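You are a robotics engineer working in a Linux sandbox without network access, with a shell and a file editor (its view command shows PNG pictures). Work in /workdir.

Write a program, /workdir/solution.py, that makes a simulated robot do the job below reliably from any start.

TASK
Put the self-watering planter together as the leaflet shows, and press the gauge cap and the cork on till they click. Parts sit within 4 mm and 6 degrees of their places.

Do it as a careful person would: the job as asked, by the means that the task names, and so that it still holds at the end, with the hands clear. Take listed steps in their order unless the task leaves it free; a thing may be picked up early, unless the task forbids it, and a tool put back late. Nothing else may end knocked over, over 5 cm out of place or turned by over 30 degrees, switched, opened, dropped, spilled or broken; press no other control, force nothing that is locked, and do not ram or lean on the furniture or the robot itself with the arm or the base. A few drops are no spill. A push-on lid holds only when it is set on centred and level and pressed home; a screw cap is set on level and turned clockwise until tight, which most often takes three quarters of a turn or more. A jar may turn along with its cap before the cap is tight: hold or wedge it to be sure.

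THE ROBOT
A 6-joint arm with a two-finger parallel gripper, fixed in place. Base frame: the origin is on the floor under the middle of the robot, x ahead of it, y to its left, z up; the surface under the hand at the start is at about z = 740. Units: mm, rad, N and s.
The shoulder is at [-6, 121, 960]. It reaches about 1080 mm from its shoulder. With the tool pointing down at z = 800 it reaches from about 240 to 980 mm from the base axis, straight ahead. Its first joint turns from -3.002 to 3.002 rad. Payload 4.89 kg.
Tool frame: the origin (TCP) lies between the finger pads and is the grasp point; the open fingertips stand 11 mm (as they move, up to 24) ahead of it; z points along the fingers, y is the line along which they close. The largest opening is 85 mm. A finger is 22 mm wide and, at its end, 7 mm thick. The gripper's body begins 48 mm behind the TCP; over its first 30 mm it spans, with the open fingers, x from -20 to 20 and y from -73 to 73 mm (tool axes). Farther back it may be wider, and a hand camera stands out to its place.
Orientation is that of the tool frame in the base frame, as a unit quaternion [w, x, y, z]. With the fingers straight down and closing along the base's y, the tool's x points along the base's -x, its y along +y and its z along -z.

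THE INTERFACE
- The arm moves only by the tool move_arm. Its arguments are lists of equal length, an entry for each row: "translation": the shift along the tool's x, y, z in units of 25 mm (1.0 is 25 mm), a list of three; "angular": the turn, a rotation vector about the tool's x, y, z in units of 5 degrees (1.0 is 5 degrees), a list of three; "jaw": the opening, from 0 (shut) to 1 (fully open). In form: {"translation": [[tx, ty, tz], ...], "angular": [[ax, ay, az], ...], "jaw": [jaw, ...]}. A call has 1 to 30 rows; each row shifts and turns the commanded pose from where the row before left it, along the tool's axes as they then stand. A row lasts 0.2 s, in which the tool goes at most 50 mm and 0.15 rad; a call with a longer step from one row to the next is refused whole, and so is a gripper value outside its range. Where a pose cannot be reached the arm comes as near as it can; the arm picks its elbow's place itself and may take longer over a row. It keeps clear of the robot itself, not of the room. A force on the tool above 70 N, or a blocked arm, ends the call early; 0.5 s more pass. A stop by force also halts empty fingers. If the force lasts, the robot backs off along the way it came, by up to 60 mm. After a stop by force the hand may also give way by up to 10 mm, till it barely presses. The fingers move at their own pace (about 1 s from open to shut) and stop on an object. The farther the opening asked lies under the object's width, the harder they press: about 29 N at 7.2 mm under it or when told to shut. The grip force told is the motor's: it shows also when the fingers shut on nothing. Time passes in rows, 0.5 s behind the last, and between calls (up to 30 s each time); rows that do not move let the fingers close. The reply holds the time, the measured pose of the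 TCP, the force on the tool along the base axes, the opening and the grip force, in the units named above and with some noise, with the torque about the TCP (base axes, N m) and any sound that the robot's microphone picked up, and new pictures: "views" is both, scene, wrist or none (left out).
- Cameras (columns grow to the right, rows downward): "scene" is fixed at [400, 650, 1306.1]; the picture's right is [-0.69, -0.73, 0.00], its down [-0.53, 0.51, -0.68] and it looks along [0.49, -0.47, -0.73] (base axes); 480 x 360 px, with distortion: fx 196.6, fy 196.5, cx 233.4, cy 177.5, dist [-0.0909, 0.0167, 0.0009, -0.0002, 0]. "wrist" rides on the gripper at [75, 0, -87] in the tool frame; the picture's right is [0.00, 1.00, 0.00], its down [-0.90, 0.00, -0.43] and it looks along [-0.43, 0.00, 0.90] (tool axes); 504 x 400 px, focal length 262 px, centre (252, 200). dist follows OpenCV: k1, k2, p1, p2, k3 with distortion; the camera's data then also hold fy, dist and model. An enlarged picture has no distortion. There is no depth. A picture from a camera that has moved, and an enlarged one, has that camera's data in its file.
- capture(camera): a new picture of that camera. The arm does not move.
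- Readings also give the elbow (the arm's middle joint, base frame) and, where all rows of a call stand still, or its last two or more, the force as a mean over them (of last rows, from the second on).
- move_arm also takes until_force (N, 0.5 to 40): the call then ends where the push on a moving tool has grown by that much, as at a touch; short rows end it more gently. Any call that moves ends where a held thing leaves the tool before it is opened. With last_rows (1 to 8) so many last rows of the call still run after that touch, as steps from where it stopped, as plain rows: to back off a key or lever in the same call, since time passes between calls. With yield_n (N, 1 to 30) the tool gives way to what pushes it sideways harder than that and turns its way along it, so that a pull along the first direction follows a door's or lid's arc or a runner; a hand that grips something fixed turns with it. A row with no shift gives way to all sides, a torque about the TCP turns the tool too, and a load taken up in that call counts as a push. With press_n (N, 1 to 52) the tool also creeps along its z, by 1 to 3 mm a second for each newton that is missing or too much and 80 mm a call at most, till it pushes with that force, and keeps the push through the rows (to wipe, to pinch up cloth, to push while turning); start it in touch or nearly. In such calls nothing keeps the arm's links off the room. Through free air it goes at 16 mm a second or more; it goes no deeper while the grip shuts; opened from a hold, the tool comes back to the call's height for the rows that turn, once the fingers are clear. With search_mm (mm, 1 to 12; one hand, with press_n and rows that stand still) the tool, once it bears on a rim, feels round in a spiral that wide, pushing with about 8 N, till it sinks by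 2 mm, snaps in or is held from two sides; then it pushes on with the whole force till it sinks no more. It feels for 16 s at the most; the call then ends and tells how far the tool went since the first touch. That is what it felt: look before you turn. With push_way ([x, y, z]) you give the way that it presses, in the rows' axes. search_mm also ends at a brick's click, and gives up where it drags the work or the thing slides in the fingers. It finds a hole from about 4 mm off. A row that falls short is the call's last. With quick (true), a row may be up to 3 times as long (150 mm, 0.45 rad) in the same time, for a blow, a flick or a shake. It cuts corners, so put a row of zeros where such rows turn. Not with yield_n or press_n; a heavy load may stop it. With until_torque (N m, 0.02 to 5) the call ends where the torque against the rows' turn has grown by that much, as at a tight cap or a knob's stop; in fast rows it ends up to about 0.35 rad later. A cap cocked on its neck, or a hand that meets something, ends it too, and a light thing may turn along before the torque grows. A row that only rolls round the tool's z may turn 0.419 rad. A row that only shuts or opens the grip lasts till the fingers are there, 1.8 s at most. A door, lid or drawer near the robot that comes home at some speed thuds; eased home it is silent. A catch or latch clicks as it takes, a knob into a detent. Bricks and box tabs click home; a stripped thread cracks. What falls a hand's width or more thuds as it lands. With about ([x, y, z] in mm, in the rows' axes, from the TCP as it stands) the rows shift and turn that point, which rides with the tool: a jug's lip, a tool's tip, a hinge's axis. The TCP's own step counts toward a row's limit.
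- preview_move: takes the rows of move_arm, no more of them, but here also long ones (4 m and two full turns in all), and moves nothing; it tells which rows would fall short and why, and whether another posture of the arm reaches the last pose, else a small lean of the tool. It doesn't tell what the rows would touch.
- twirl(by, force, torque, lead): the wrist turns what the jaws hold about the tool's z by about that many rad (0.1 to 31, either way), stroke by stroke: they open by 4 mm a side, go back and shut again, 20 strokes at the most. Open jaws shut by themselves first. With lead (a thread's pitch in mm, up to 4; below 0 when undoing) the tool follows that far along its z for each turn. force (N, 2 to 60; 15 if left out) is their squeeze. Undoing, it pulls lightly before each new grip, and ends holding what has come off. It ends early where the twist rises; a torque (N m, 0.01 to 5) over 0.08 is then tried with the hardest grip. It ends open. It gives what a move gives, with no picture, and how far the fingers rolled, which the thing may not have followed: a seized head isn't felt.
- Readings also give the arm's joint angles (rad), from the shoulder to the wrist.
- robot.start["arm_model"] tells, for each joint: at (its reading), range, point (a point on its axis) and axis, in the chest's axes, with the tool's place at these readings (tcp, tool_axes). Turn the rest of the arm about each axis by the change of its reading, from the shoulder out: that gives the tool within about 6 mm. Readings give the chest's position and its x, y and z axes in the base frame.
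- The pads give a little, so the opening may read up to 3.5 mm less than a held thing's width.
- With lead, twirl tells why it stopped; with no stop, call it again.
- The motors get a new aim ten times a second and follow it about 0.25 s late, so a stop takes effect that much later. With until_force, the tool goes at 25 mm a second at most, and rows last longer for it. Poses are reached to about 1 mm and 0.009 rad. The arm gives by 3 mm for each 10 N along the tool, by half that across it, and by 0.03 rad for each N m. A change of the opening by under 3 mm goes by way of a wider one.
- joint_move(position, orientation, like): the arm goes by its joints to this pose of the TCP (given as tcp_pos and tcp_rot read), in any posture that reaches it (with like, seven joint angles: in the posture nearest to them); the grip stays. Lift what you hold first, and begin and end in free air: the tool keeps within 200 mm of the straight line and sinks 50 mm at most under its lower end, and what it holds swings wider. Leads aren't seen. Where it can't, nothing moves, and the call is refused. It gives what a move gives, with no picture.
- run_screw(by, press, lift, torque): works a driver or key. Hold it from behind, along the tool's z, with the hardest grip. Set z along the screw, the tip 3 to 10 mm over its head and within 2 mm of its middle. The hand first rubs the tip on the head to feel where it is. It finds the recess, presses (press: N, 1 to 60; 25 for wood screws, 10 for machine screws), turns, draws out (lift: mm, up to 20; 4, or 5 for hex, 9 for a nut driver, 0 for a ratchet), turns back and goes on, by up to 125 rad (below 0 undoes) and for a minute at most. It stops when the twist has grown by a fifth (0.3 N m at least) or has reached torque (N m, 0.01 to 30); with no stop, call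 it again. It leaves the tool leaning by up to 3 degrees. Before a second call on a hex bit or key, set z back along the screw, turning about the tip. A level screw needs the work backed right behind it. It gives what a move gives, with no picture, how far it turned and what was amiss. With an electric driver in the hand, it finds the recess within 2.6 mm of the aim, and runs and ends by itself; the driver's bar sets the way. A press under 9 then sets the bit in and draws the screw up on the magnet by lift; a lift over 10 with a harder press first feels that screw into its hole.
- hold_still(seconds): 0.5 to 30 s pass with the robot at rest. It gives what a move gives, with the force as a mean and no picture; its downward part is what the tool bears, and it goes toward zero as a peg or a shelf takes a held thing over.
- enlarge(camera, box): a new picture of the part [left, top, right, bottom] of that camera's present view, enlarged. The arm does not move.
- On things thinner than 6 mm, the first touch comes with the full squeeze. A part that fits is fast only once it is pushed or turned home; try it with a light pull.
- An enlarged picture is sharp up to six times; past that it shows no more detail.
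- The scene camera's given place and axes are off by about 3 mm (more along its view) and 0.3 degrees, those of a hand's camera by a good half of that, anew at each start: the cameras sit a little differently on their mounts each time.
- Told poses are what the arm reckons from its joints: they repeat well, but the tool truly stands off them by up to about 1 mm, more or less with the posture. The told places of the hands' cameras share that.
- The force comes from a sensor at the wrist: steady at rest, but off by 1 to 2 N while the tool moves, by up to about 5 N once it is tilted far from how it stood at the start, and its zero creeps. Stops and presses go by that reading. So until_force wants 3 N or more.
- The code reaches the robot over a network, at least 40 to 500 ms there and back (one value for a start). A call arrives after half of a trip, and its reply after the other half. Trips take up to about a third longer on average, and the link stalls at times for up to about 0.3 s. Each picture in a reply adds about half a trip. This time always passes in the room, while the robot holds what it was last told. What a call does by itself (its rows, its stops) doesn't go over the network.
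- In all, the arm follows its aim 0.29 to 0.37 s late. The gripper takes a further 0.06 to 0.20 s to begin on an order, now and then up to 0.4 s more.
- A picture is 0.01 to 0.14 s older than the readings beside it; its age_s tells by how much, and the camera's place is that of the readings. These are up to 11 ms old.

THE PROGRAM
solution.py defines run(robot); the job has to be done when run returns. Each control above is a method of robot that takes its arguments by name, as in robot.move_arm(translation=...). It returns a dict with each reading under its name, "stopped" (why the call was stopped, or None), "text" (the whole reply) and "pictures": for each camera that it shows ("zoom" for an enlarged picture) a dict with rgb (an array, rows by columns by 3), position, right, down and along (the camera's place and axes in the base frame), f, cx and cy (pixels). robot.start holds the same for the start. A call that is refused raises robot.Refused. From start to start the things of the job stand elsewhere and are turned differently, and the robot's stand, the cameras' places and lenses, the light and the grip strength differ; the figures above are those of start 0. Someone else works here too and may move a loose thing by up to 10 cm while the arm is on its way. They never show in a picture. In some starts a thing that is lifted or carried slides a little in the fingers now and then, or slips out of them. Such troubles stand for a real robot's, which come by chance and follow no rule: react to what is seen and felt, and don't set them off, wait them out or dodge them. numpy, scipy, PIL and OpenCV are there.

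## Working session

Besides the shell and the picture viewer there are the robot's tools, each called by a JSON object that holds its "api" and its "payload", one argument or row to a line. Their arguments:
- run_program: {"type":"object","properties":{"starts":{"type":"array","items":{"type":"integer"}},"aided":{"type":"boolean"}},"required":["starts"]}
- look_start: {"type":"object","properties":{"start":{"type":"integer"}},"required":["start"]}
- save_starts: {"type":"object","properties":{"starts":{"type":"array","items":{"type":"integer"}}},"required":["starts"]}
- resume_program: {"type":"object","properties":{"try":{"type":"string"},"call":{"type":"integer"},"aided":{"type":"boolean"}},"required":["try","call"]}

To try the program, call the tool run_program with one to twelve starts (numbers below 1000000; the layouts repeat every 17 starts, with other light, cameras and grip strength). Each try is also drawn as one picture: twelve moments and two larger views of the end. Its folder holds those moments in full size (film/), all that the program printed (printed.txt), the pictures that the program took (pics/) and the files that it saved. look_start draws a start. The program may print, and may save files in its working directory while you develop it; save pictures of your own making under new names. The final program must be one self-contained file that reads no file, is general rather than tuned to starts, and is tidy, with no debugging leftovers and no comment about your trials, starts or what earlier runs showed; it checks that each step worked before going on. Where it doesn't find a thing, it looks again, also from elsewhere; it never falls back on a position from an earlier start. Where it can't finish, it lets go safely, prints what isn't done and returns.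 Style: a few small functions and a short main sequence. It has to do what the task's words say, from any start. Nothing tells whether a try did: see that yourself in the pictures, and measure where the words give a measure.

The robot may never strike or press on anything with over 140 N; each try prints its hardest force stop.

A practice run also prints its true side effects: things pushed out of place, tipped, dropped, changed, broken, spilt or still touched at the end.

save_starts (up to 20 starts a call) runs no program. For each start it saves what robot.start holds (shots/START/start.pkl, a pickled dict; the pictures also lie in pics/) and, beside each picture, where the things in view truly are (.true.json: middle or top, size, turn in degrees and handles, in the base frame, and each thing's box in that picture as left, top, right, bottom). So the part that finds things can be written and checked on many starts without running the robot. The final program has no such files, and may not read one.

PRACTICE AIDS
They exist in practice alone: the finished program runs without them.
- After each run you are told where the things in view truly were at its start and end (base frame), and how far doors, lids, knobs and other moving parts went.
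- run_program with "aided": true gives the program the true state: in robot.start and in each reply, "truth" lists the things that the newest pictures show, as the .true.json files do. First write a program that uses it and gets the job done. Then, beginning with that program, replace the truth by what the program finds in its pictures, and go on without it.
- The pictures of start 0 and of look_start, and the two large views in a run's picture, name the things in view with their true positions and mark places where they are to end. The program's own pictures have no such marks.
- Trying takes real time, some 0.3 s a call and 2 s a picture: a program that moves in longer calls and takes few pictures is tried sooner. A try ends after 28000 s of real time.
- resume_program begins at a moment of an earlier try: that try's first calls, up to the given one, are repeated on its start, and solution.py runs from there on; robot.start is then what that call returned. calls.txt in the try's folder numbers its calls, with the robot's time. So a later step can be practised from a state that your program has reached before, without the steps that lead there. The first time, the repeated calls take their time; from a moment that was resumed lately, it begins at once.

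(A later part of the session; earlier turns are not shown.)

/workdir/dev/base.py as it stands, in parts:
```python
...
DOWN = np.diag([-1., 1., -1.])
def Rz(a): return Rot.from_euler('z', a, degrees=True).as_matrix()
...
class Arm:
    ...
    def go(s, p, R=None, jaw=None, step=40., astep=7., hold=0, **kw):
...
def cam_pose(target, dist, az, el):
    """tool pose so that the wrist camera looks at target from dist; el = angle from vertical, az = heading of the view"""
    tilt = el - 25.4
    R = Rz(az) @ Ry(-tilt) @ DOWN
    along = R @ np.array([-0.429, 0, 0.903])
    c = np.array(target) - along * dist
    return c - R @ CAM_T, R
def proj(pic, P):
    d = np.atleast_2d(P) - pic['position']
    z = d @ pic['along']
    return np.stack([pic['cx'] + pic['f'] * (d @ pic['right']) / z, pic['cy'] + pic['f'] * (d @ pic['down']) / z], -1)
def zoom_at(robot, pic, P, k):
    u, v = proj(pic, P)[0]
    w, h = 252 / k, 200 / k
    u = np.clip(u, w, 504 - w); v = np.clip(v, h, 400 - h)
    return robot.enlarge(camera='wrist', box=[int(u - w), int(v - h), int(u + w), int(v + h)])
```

View /workdir/dev/m1.png

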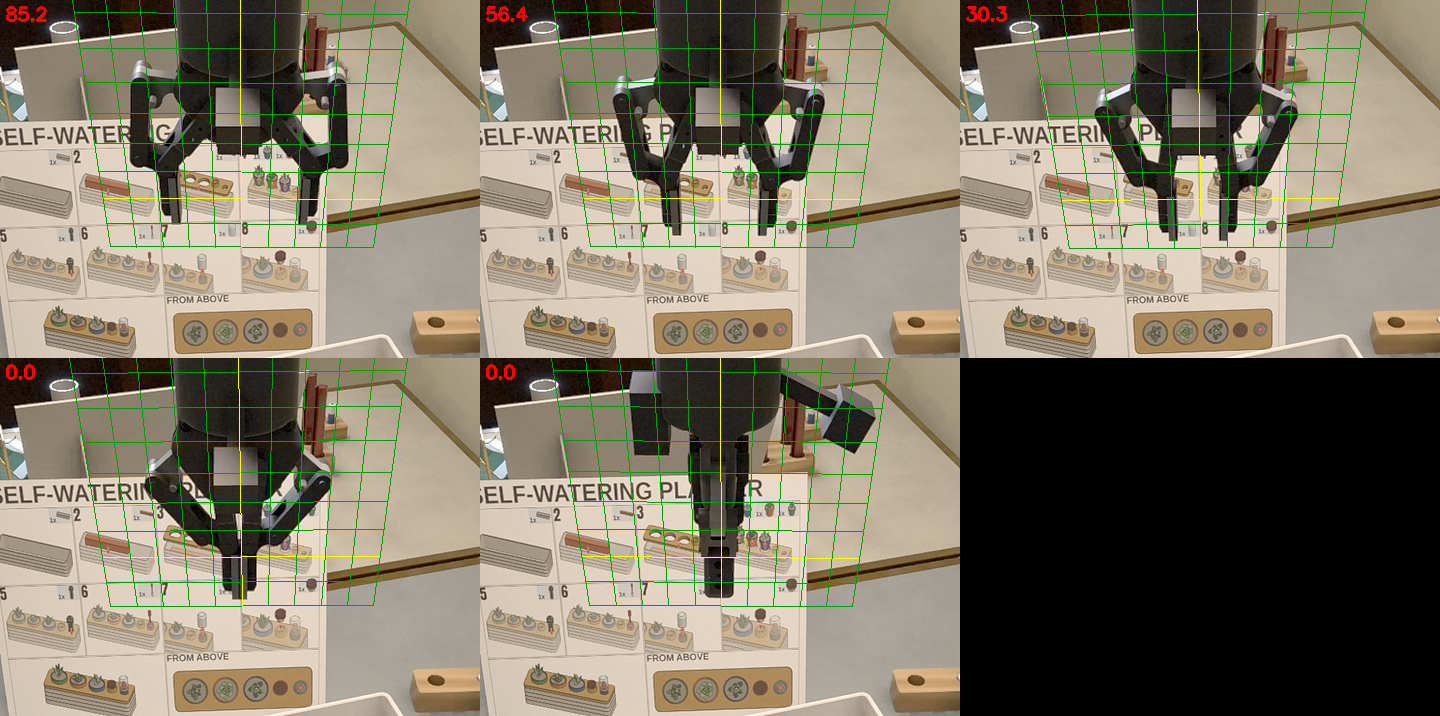

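View /workdir/dev/m2.png

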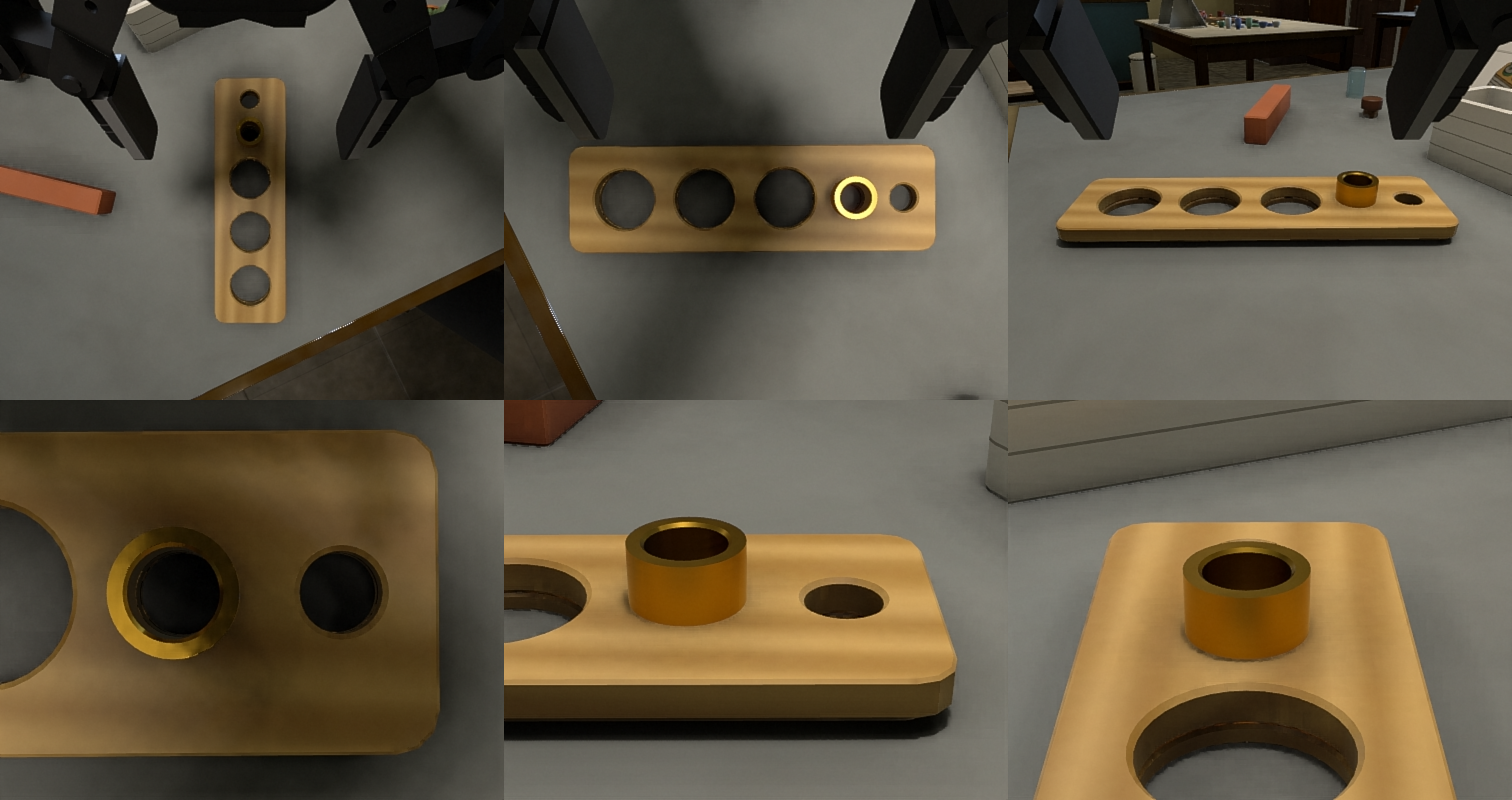

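```bash
cd /workdir; cat > dev/meas.py <<'E'
import pickle, numpy as np, cv2
from scipy.optimize import least_squares
exec(open('/workdir/dev/base.py').read())
def camfix(p, d):
    R = np.stack([p['right'], p['down'], p['along']], 1)
    U,_,Vt=np.linalg.svd(R); R=U@Vt
    R2 = R @ Rot.from_rotvec(d[3:]).as_matrix()
    q = dict(p); q['position'] = p['position'] + R @ d[:3]; q['right'], q['down'], q['along'] = R2.T
    return q
def rrect(L, W, r, z, step=4):
    P=[];T=[]
    for s in (1,-1):
        for x in np.arange(-L/2+r, L/2-r+.01, step): P.append([x, s*W/2, z]); T.append([1,0,0])
        for y in np.arange(-W/2+r, W/2-r+.01, step/2): P.append([s*L/2, y, z]); T.append([0,1,0])
    return np.array(P,float), np.array(T,float)
def ring(x, r, z, n=48):
    a=np.arange(n)*2*np.pi/n
    return np.stack([x+r*np.cos(a), r*np.sin(a), a*0+z],1), np.stack([-np.sin(a),np.cos(a),a*0],1)
def find_edges(p, P, T, rng, off=0):
    uv=proj(p,P)+off; t=proj(p,P+T*.1)+off-uv; t/=np.linalg.norm(t,axis=1)[:,None]; n=t[:,::-1]*[1,-1]
    k=np.arange(-rng-1,rng+1.01,.25)
    S=(uv[:,None]+n[:,None]*k[None,:,None]).astype(np.float32)
    im=cv2.GaussianBlur(p['rgb'].astype(np.float32),(0,0),0.7)
    pr=cv2.remap(im,S[...,0],S[...,1],cv2.INTER_CUBIC,borderMode=cv2.BORDER_REPLICATE)
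    g=np.linalg.norm(pr[:,8:]-pr[:,:-8],axis=2); kk=k[4:-4]
    i=g.argmax(1); return uv+n*kk[i][:,None], n, g.max(1)
def draw(p, Ps, sc=2, col=(0,255,0), gam=0.7, off=0):
    im=cv2.resize(np.clip((p['rgb'][:,:,::-1]/255.)**gam*255,0,255).astype(np.uint8),None,fx=sc,fy=sc,interpolation=cv2.INTER_CUBIC)
    for u,v in (proj(p,Ps)+off+.5)*sc-.5:
        if 0<=u<im.shape[1]-1 and 0<=v<im.shape[0]-1: im[int(v+.5),int(u+.5)]=col
    return im
E
cat > /tmp/a.py <<'E'
exec(open('/workdir/dev/meas.py').read())
v=pickle.load(open('runs/005_start3/views.pkl','rb'))
for off in (0,-0.5):
    views=v['trough'][:3]+v['cover'][:2]
    x=np.zeros(6+4+4+4); x[6:10]=[720,250,740,-90]; x[10:14]=[443,367,740,-26]
    def pts(x,i):
        if i<3:
            P,T=rrect(310+x[14],90+x[15],12,74); q=x[6:10]
        else:
            P,T=rrect(310+x[16],90+x[17],12,17); q=x[10:14]
        return P@Rz(q[3]).T+q[:3], T@Rz(q[3]).T
    for rng in (4,3,2,1.5,1.5):
        E=[find_edges(camfix(p,x[:6]),*pts(x,i),rng,off) for i,p in enumerate(views)]
        def res(x):
            r=[((proj(camfix(p,x[:6]),pts(x,i)[0])+off-E[i][0])*E[i][1]).sum(1) for i,p in enumerate(views)]
            return np.concatenate(r+[x[:3]/2*.3,x[3:6]/.003*.3,x[14:]*3,[(x[8]-740)*1,(x[12]-740)*1]])
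        s=least_squares(res,x,loss='cauchy',f_scale=.3,x_scale=[1]*3+[.003]*3+[1]*12); x=s.x
    print(off,np.round(x[:3],2),np.round(np.degrees(x[3:6]),3),np.round(x[6:],2),np.median(abs(s.fun)),s.cost)
np.save('/tmp/cal5.npy',x)
cv2.imwrite('dev/m1.png',np.hstack([draw(camfix(views[i],x[:6]),pts(x,i)[0],2,off=-.5)[200:600,100:900] for i in (1,4)]))
E
python3 /tmp/a.py
```

```text
Traceback (most recent call last):
  File "/tmp/a.py", line 17, in <module>
    s=least_squares(res,x,loss='cauchy',f_scale=.3,x_scale=[1]*3+[.003]*3+[1]*12); x=s.x
  File "/tmp/a.py", line 15, in res
    r=[((proj(camfix(p,x[:6]),pts(x,i)[0])+off-E[i][0])*E[i][1]).sum(1) for i,p in enumerate(views)]
         ~~~~~~~~~~~~~~~~~~~~~~~~~~~~~~~~~~~~~^~~~~~~~
ValueError: operands could not be broadcast together with shapes (210,2) (212,2) 
```

```bash
cd /workdir; python3 - <<'E'
s=open('dev/meas.py').read()
s=s.replace("np.arange(-L/2+r, L/2-r+.01, step)","np.linspace(-L/2+r, L/2-r, 60)").replace("np.arange(-W/2+r, W/2-r+.01, step/2)","np.linspace(-W/2+r, W/2-r, 30)")
open('dev/meas.py','w').write(s)
E
python3 /tmp/a.py
```

```text
0 [-1.6   0.37 -3.07] [ 0.035 -0.052  0.003] [ 7.1951e+02  2.5040e+02  7.4010e+02 -9.0100e+01  4.4307e+02  3.6755e+02
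  7.4015e+02 -2.5900e+01 -1.0000e-02 -3.3000e-01  2.0000e-02 -8.1000e-01] 0.23603905018530924 19.74815907619485
-0.5 [-2.    0.06 -2.97] [ 0.043 -0.082  0.045] [ 7.1951e+02  2.5042e+02  7.4271e+02 -9.0130e+01  4.4326e+02  3.6752e+02
  7.4005e+02 -2.5940e+01 -2.6600e+00 -1.1300e+00  1.0000e-02 -8.0000e-01] 0.23644020585206676 19.811692180002215
```

```bash
cd /workdir; cat >> dev/meas.py <<'E'
import json
def load(f):
    p=json.load(open(f.replace('.png','.json')))
    for k in ('position','right','down','along'): p[k]=np.array(p[k])
    p['rgb']=cv2.imread(f)[:,:,::-1].copy(); return p
E
cat > /tmp/b.py <<'E'
exec(open('/workdir/dev/meas.py').read())
for a,b in (('001','002'),('001','003'),('004','006'),('019','020'),('029','030'),('009','010')):
    A=load(f'runs/004_start3/pics/{a}_wrist.png');B=load(f'runs/004_start3/pics/{b}_zoom.png')
    k=B['f']/A['f']
    ga=cv2.cvtColor(A['rgb'],cv2.COLOR_RGB2GRAY).astype(np.float32); gb=cv2.GaussianBlur(cv2.cvtColor(B['rgb'],cv2.COLOR_RGB2GRAY).astype(np.float32),(0,0),k*.6)
    M=np.array([[1/k,0,A['cx']-B['cx']/k],[0,1/k,A['cy']-B['cy']/k]],np.float32)
    M0=M.copy()
    cc,M=cv2.findTransformECC(gb,ga,M,cv2.MOTION_AFFINE)
    c=np.array([252,200,1])
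    print(round(k,2),B['cx'],B['cy'],round(cc,3),(M-M0)@c,'expected if centre is at +0.5:',.5/k-.5, M[0,0]*k,M[1,1]*k, A['position'],B['position'])
E
python3 /tmp/b.py
```

```text
2.98 461.0 203.0 0.99 [ 0.45389517 -0.39724822] expected if centre is at +0.5: -0.3324804912370475 0.98818547 0.99998665 [ 719.4  250.8 1059.3] [ 719.5  250.6 1058.7]
3.0 42.0 204.5 0.987 [ 1.12405326 -0.48657131] expected if centre is at +0.5: -0.3333121181262729 0.99710494 1.0017523 [ 719.4  250.8 1059.3] [ 719.5  250.3 1058.8]
3.0 444.0 198.5 0.992 [-0.19265278  0.31930889] expected if centre is at +0.5: -0.3333121181262729 1.0070273 1.0008019 [ 579.7  249.2 1057.8] [ 579.9  249.2 1058.1]
6.0 246.0 194.0 0.99 [-0.17560751 -0.56716182] expected if centre is at +0.5: -0.41665605906313646 0.9902413 0.96549547 [445.1 563.8 918.2] [445.1 563.8 918.2]
4.99 249.5 354.7 0.981 [-0.40117588 -0.26171843] expected if centre is at +0.5: -0.3997933884297521 0.99735415 1.007041 [240.1 105.2 994.5] [240.  105.2 994.5]
1.5 252.0 199.3 0.997 [ 0.00361138 -0.24688669] expected if centre is at +0.5: -0.16619933724190672 0.9991501 0.9998147 [189.9 366.7 960.2] [189.9 366.6 960.3]
```

```bash
cd /workdir; cat >> dev/meas.py <<'E'
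def rect(p, O, ex, ey, xr, yr, s=8, grid=5, gam=.7):
    X,Y=np.meshgrid(np.arange(xr[0],xr[1],1/s),np.arange(yr[1],yr[0],-1/s))
    P=np.array(O)+X[...,None]*np.array(ex)+Y[...,None]*np.array(ey)
    uv=(proj(p,P.reshape(-1,3))-.5).reshape(*X.shape,2).astype(np.float32)
    im=cv2.remap(p['rgb'][:,:,::-1].copy(),uv[...,0],uv[...,1],cv2.INTER_CUBIC)
    im=np.clip((im/255.)**gam*255,0,255).astype(np.uint8)
    if grid:
        for x in range(int(np.ceil(xr[0]/grid))*grid,int(xr[1]),grid):
            c=int(round((x-xr[0])*s)); im[::4,c]=(0,255,0)
            if x%(2*grid)==0: cv2.putText(im,str(x),(c+1,10),0,.35,(0,255,255),1)
        for y in range(int(np.ceil(yr[0]/grid))*grid+grid,int(yr[1]),grid):
            c=int(round((yr[1]-y)*s)); im[c,::4]=(0,255,0)
            if y%(2*grid)==0: cv2.putText(im,str(y),(1,c-1),0,.35,(0,255,255),1)
    return im
E
cat > /tmp/b.py <<'E'
exec(open('/workdir/dev/meas.py').read())
v=pickle.load(open('runs/005_start3/views.pkl','rb'))
x=np.load('/tmp/cal5.npy'); d=x[:6]
R=Rz(x[13]); O=np.array([x[10],x[11],740])
a=rect(camfix(v['cover'][1],d),O+[0,0,18],R[:,0],R[:,1],(-160,160),(-50,50),s=4.5,grid=10)
b=rect(camfix(v['cover'][3],d),O+[0,0,18],R[:,0],R[:,1],(40,160),(-25,25),s=12)
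c=rect(camfix(v['cover'][4],d),O,R[:,0],[0,0,1],(40,160),(5,45),s=12)
cv2.imwrite('dev/m1.png',np.vstack([a,b,c]))
E
python3 /tmp/b.py
```

```text
(no output)
```

View /workdir/dev/m1.png

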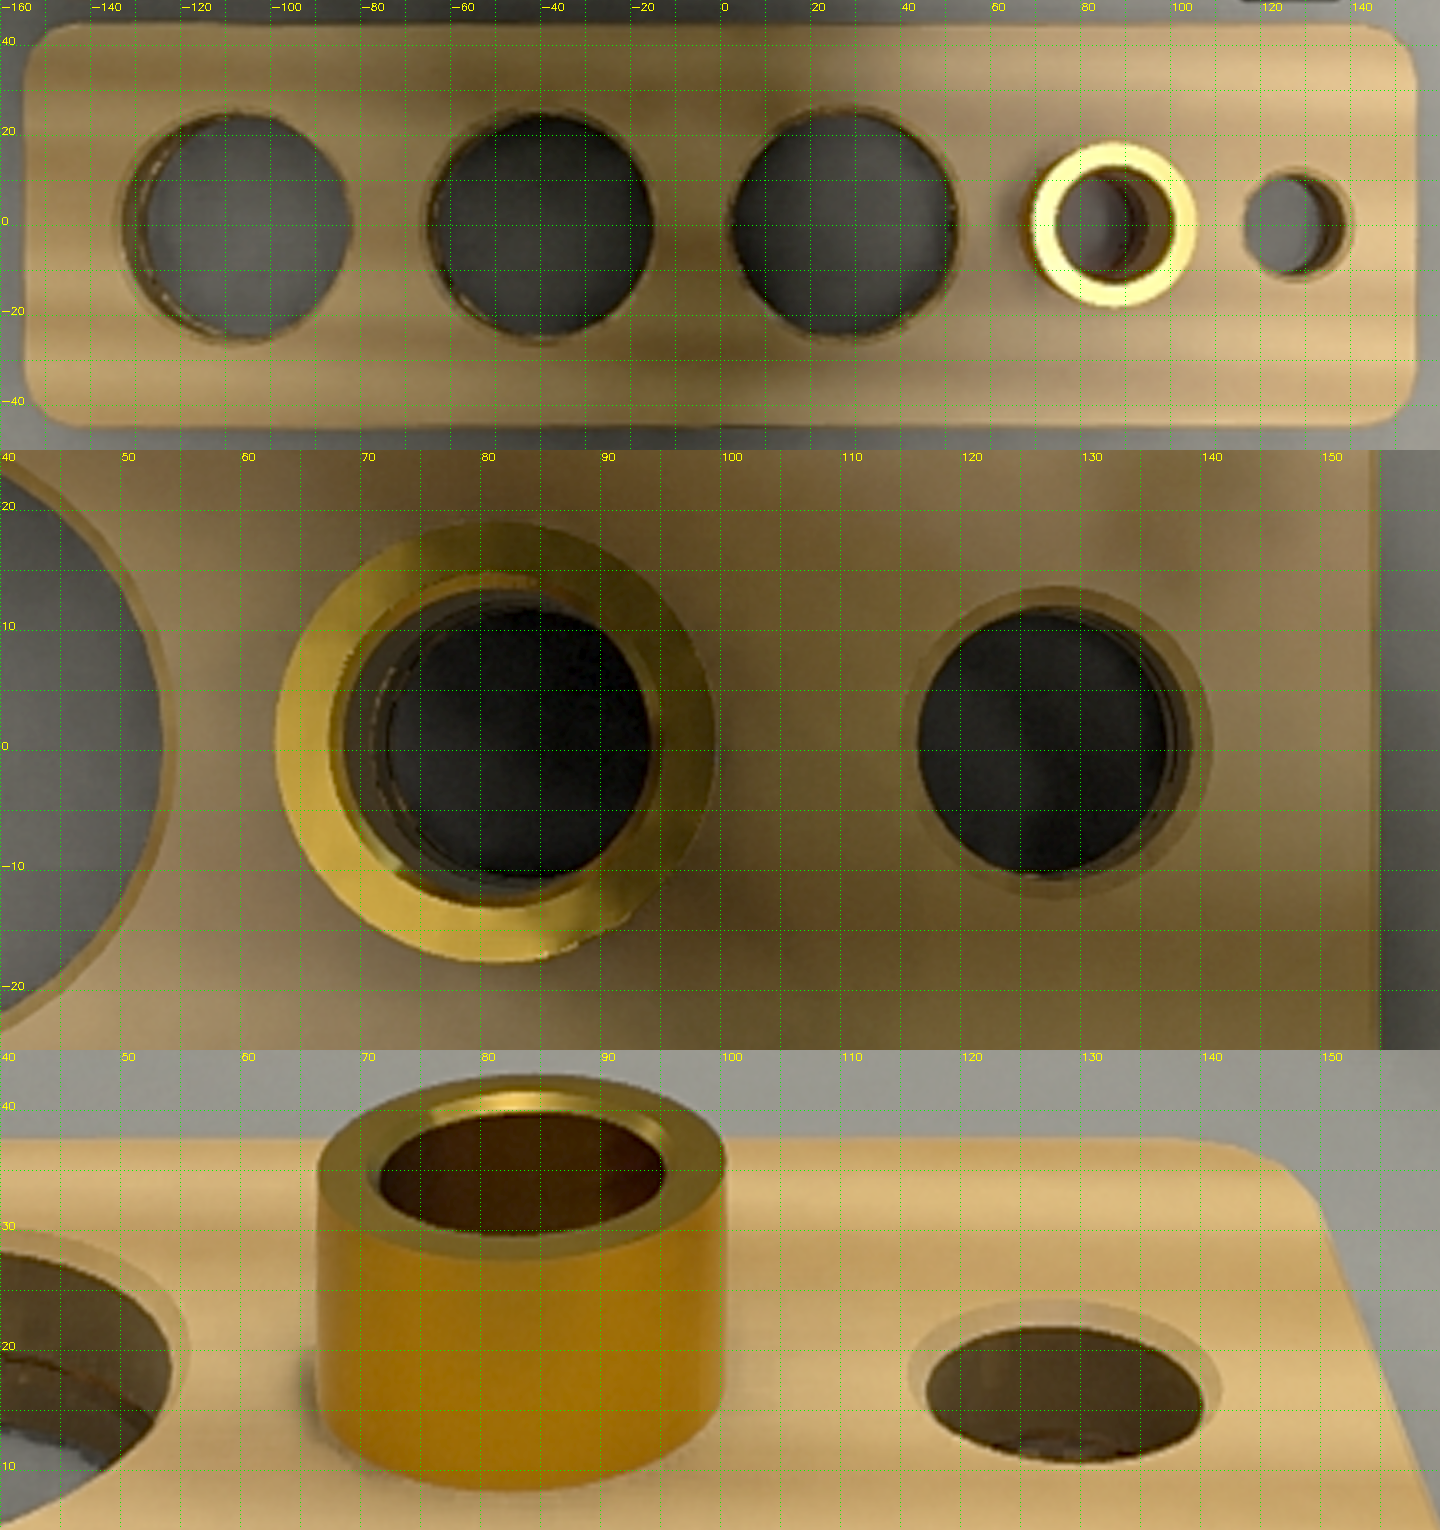

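```bash
cd /workdir; cat > /tmp/a.py <<'E'
exec(open('/workdir/dev/meas.py').read())
np.set_printoptions(suppress=True,precision=2,linewidth=200)
v=pickle.load(open('runs/005_start3/views.pkl','rb'))
views=v['cover']
x=np.zeros(6+4+8); x[:6]=np.load('/tmp/cal5.npy')[:6]; x[6:10]=[443.2,367.5,740,-26]; x[10:]=[-108,68,25.5,82.5,128,11.5,16.5,17]
def pts(x,i):
    L=[ring(x[10]+k*x[11],x[12],x[16]) for k in range(3)]+[ring(x[14],x[15],x[16])]
    cam=Rz(x[9]).T@(views[i]['position']-x[6:9])
    cs=[x[10],x[10]+x[11],x[10]+2*x[11],x[14]]
    P0=[ring(c,r,16.5)[0] for c,r in zip((-108,-40,28,128),(25.5,25.5,25.5,11.5))]
    cam0=Rz(-26).T@(views[i]['position']-[443,367,740])
    out=[]
    for (P,T),p0,c in zip(L,P0,(-108,-40,28,128)):
        n=p0-[c,0,16.5]; n/=np.linalg.norm(n,axis=1)[:,None]; d=cam0-p0
        ok=(d*n).sum(1)<0.8*d[:,2]
        out.append((P[ok],T[ok]))
    out.append(ring(x[13],x[17],36))
    if i<2: out.append(rrect(310,90,12,17))
    P=np.vstack([o[0] for o in out]);T=np.vstack([o[1] for o in out])
    return P@Rz(x[9]).T+x[6:9], T@Rz(x[9]).T
for rng in (1.5,1.2,1,.8,.6,.6):
    E=[find_edges(camfix(p,x[:6]),*pts(x,i),max(1,rng*p['f']/300),-.5) for i,p in enumerate(views)]
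    ok=[(e[0]>2).all(1)&(e[0]<[500,396]).all(1)&(e[2]>8) for e in E]
    def res(x):
        r=[((proj(camfix(p,x[:6]),pts(x,i)[0])-.5-E[i][0])*E[i][1]).sum(1)[ok[i]] for i,p in enumerate(views)]
        return np.concatenate(r+[x[:3]/2*.3,x[3:6]/.003*.3])
    s=least_squares(res,x,loss='cauchy',f_scale=.4,x_scale=[1]*3+[.003]*3+[1]*12); x=s.x
print(x[:3],np.degrees(x[3:6]),x[6:],np.median(abs(s.fun)),s.cost)
np.save('/tmp/cal5b.npy',x)
d=x[:6]
pos={'filler cork':(732,564),'gauge cap':(792,679),'orange potted succulent':(526,105),'gauge tube':(581,-73),'red float':(792,-63),'green potted succulent':(715,-51)}
ims=[]
for n,c in pos.items():
    p=camfix(v[n][1],d); O=np.array([*c,740.]); e=np.cross([0,0,1],O-p['position']); e/=np.linalg.norm(e)
    w=35 if 'pot' in n else 20
    h={'filler cork':40,'gauge cap':60}.get(n,125)
    im=rect(p,O,e,[0,0,1],(-w,w),(-12,h),s=9)
    ims.append(im)
ims=[np.vstack([ims[1],ims[0]])]+ims[2:5]
H=max(i.shape[0] for i in ims)
cv2.imwrite('dev/m1.png',np.hstack([np.vstack([np.zeros((H-i.shape[0],i.shape[1],3),np.uint8),i]) for i in ims]))
E
python3 /tmp/a.py
```

```text
[-1.97 -1.14 -1.89] [-0.11 -0.04  0.04] [ 442.99  367.57  739.    -25.88 -107.8    67.78   25.57   82.9   128.07   11.54   16.48   17.05] 0.26576804459079484 86.96258119702375
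```

View /workdir/dev/m1.png

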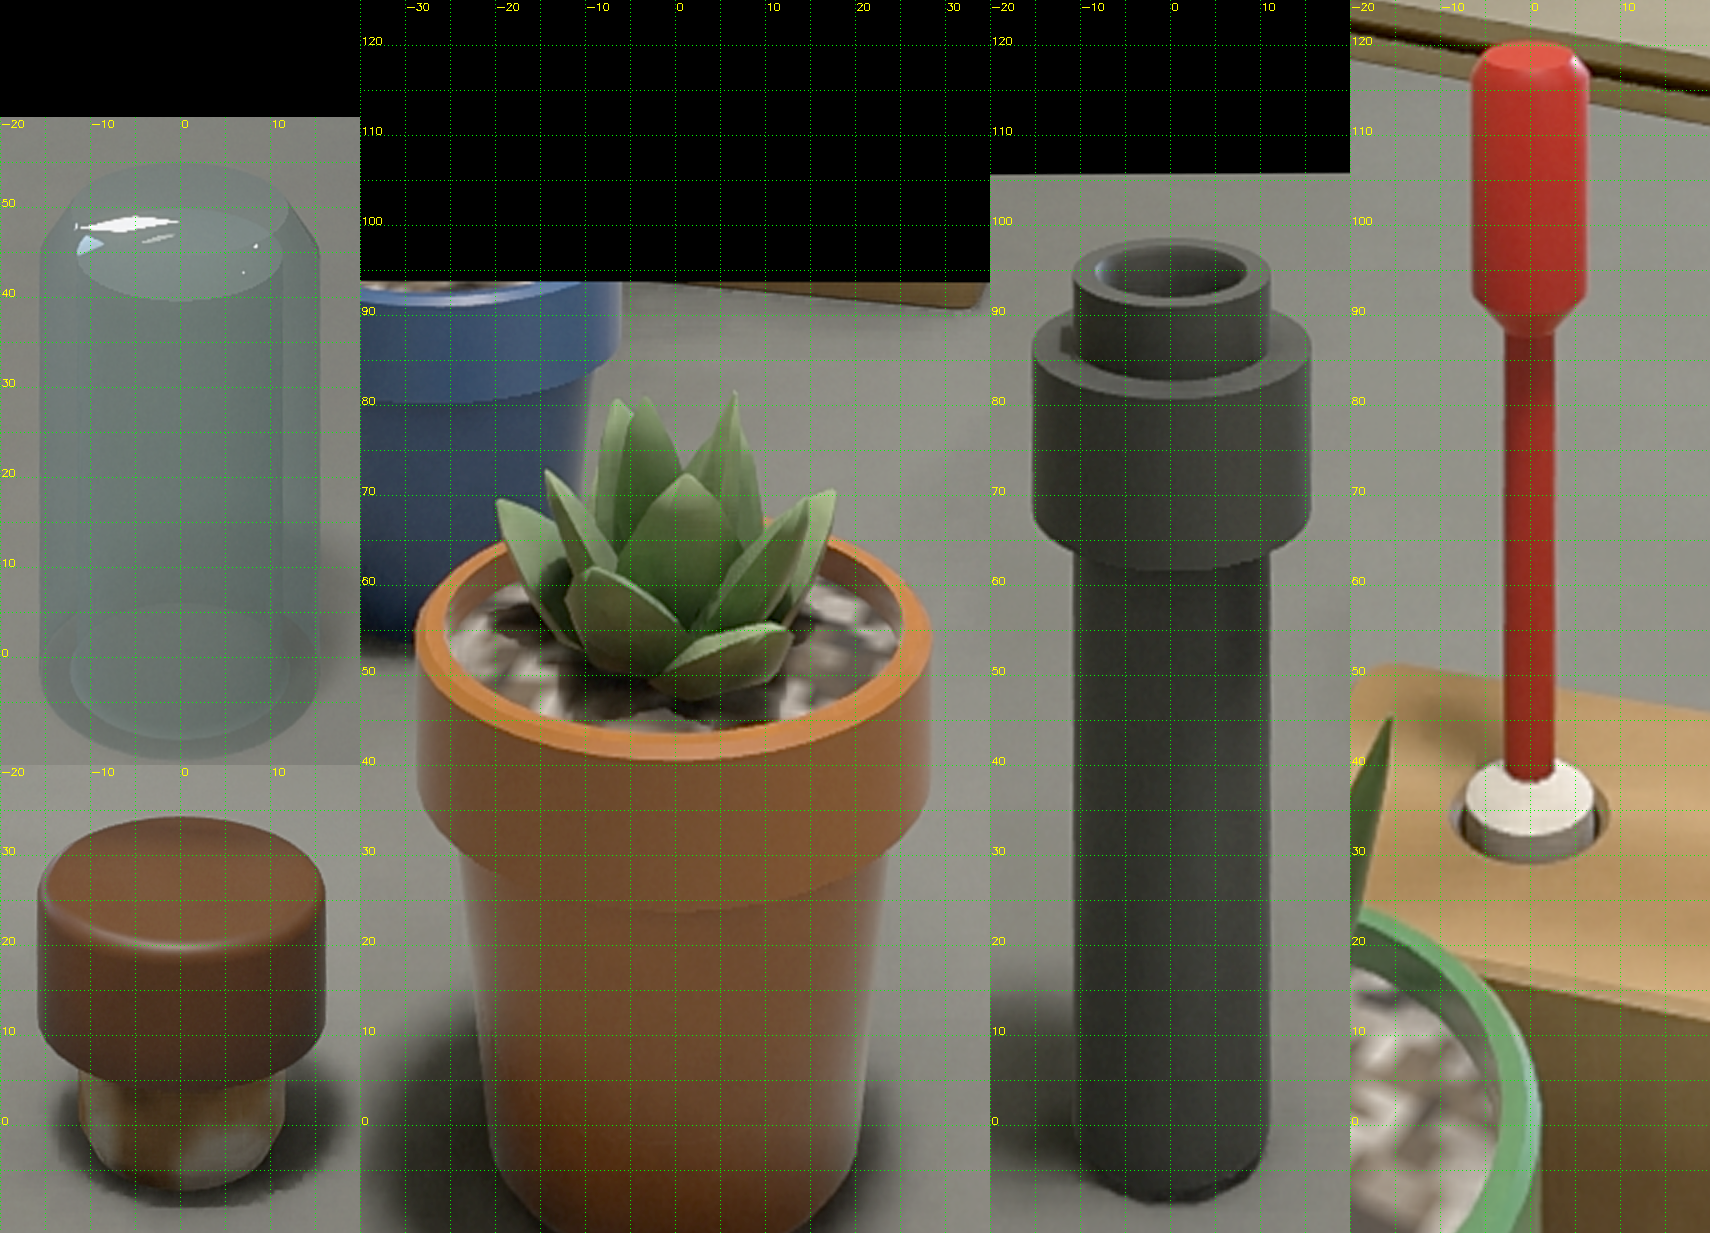

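```bash
cd /workdir; cat dev/base.py > solution.py; cat >> solution.py <<'E'
import pickle
def run(robot):
    a = Arm(robot); out = []; T = {}
    def keep(r, cam, tag):
        for t in r['truth']: T[t['name']] = t
        out.append(dict(r['pictures'][cam], tcp=r['tcp_pos'], rot=r['tcp_rot'], tag=tag))
        return out[-1]
    a.go([a.p[0], a.p[1], 1130])
    for x, y in ((470, 420), (470, 0), (760, -20), (720, 440)):
        r = a.go([x, y, 1130], DOWN, hold=3, views='wrist')
        if np.linalg.norm(np.array([x, y, 1130]) - r['tcp_pos']) > 3: print(x, y, r['tcp_pos'])
        keep(r, 'wrist', 'survey')
    t = T['ceramic trough']['centre']
    for yaw in (-90, 0, 90):
        p, R = cam_pose([t[0], t[1], 815], 300, yaw, 12)
        p[2] = max(p[2], 1030)
        pic = keep(a.go(p, R, hold=3, views='wrist'), 'wrist', 'trough')
    L = T['planter leaflet']
    p, R = cam_pose(np.array(L['centre']) + [0, 0, -20], 400, L['yaw'] + 90, 50)
    pic = keep(a.go(p, R, hold=3, views='wrist'), 'wrist', 'leaflet')
    P = np.array(L['centre']) + Rz(L['yaw']) @ [100, -65, -90]
    keep(zoom_at(robot, pic, P, 2.5), 'zoom', 'panel')
    pickle.dump((out, T), open('views.pkl', 'wb'))
    print(L['centre'], L['yaw'], t)
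E
```

```text
(no output)
```

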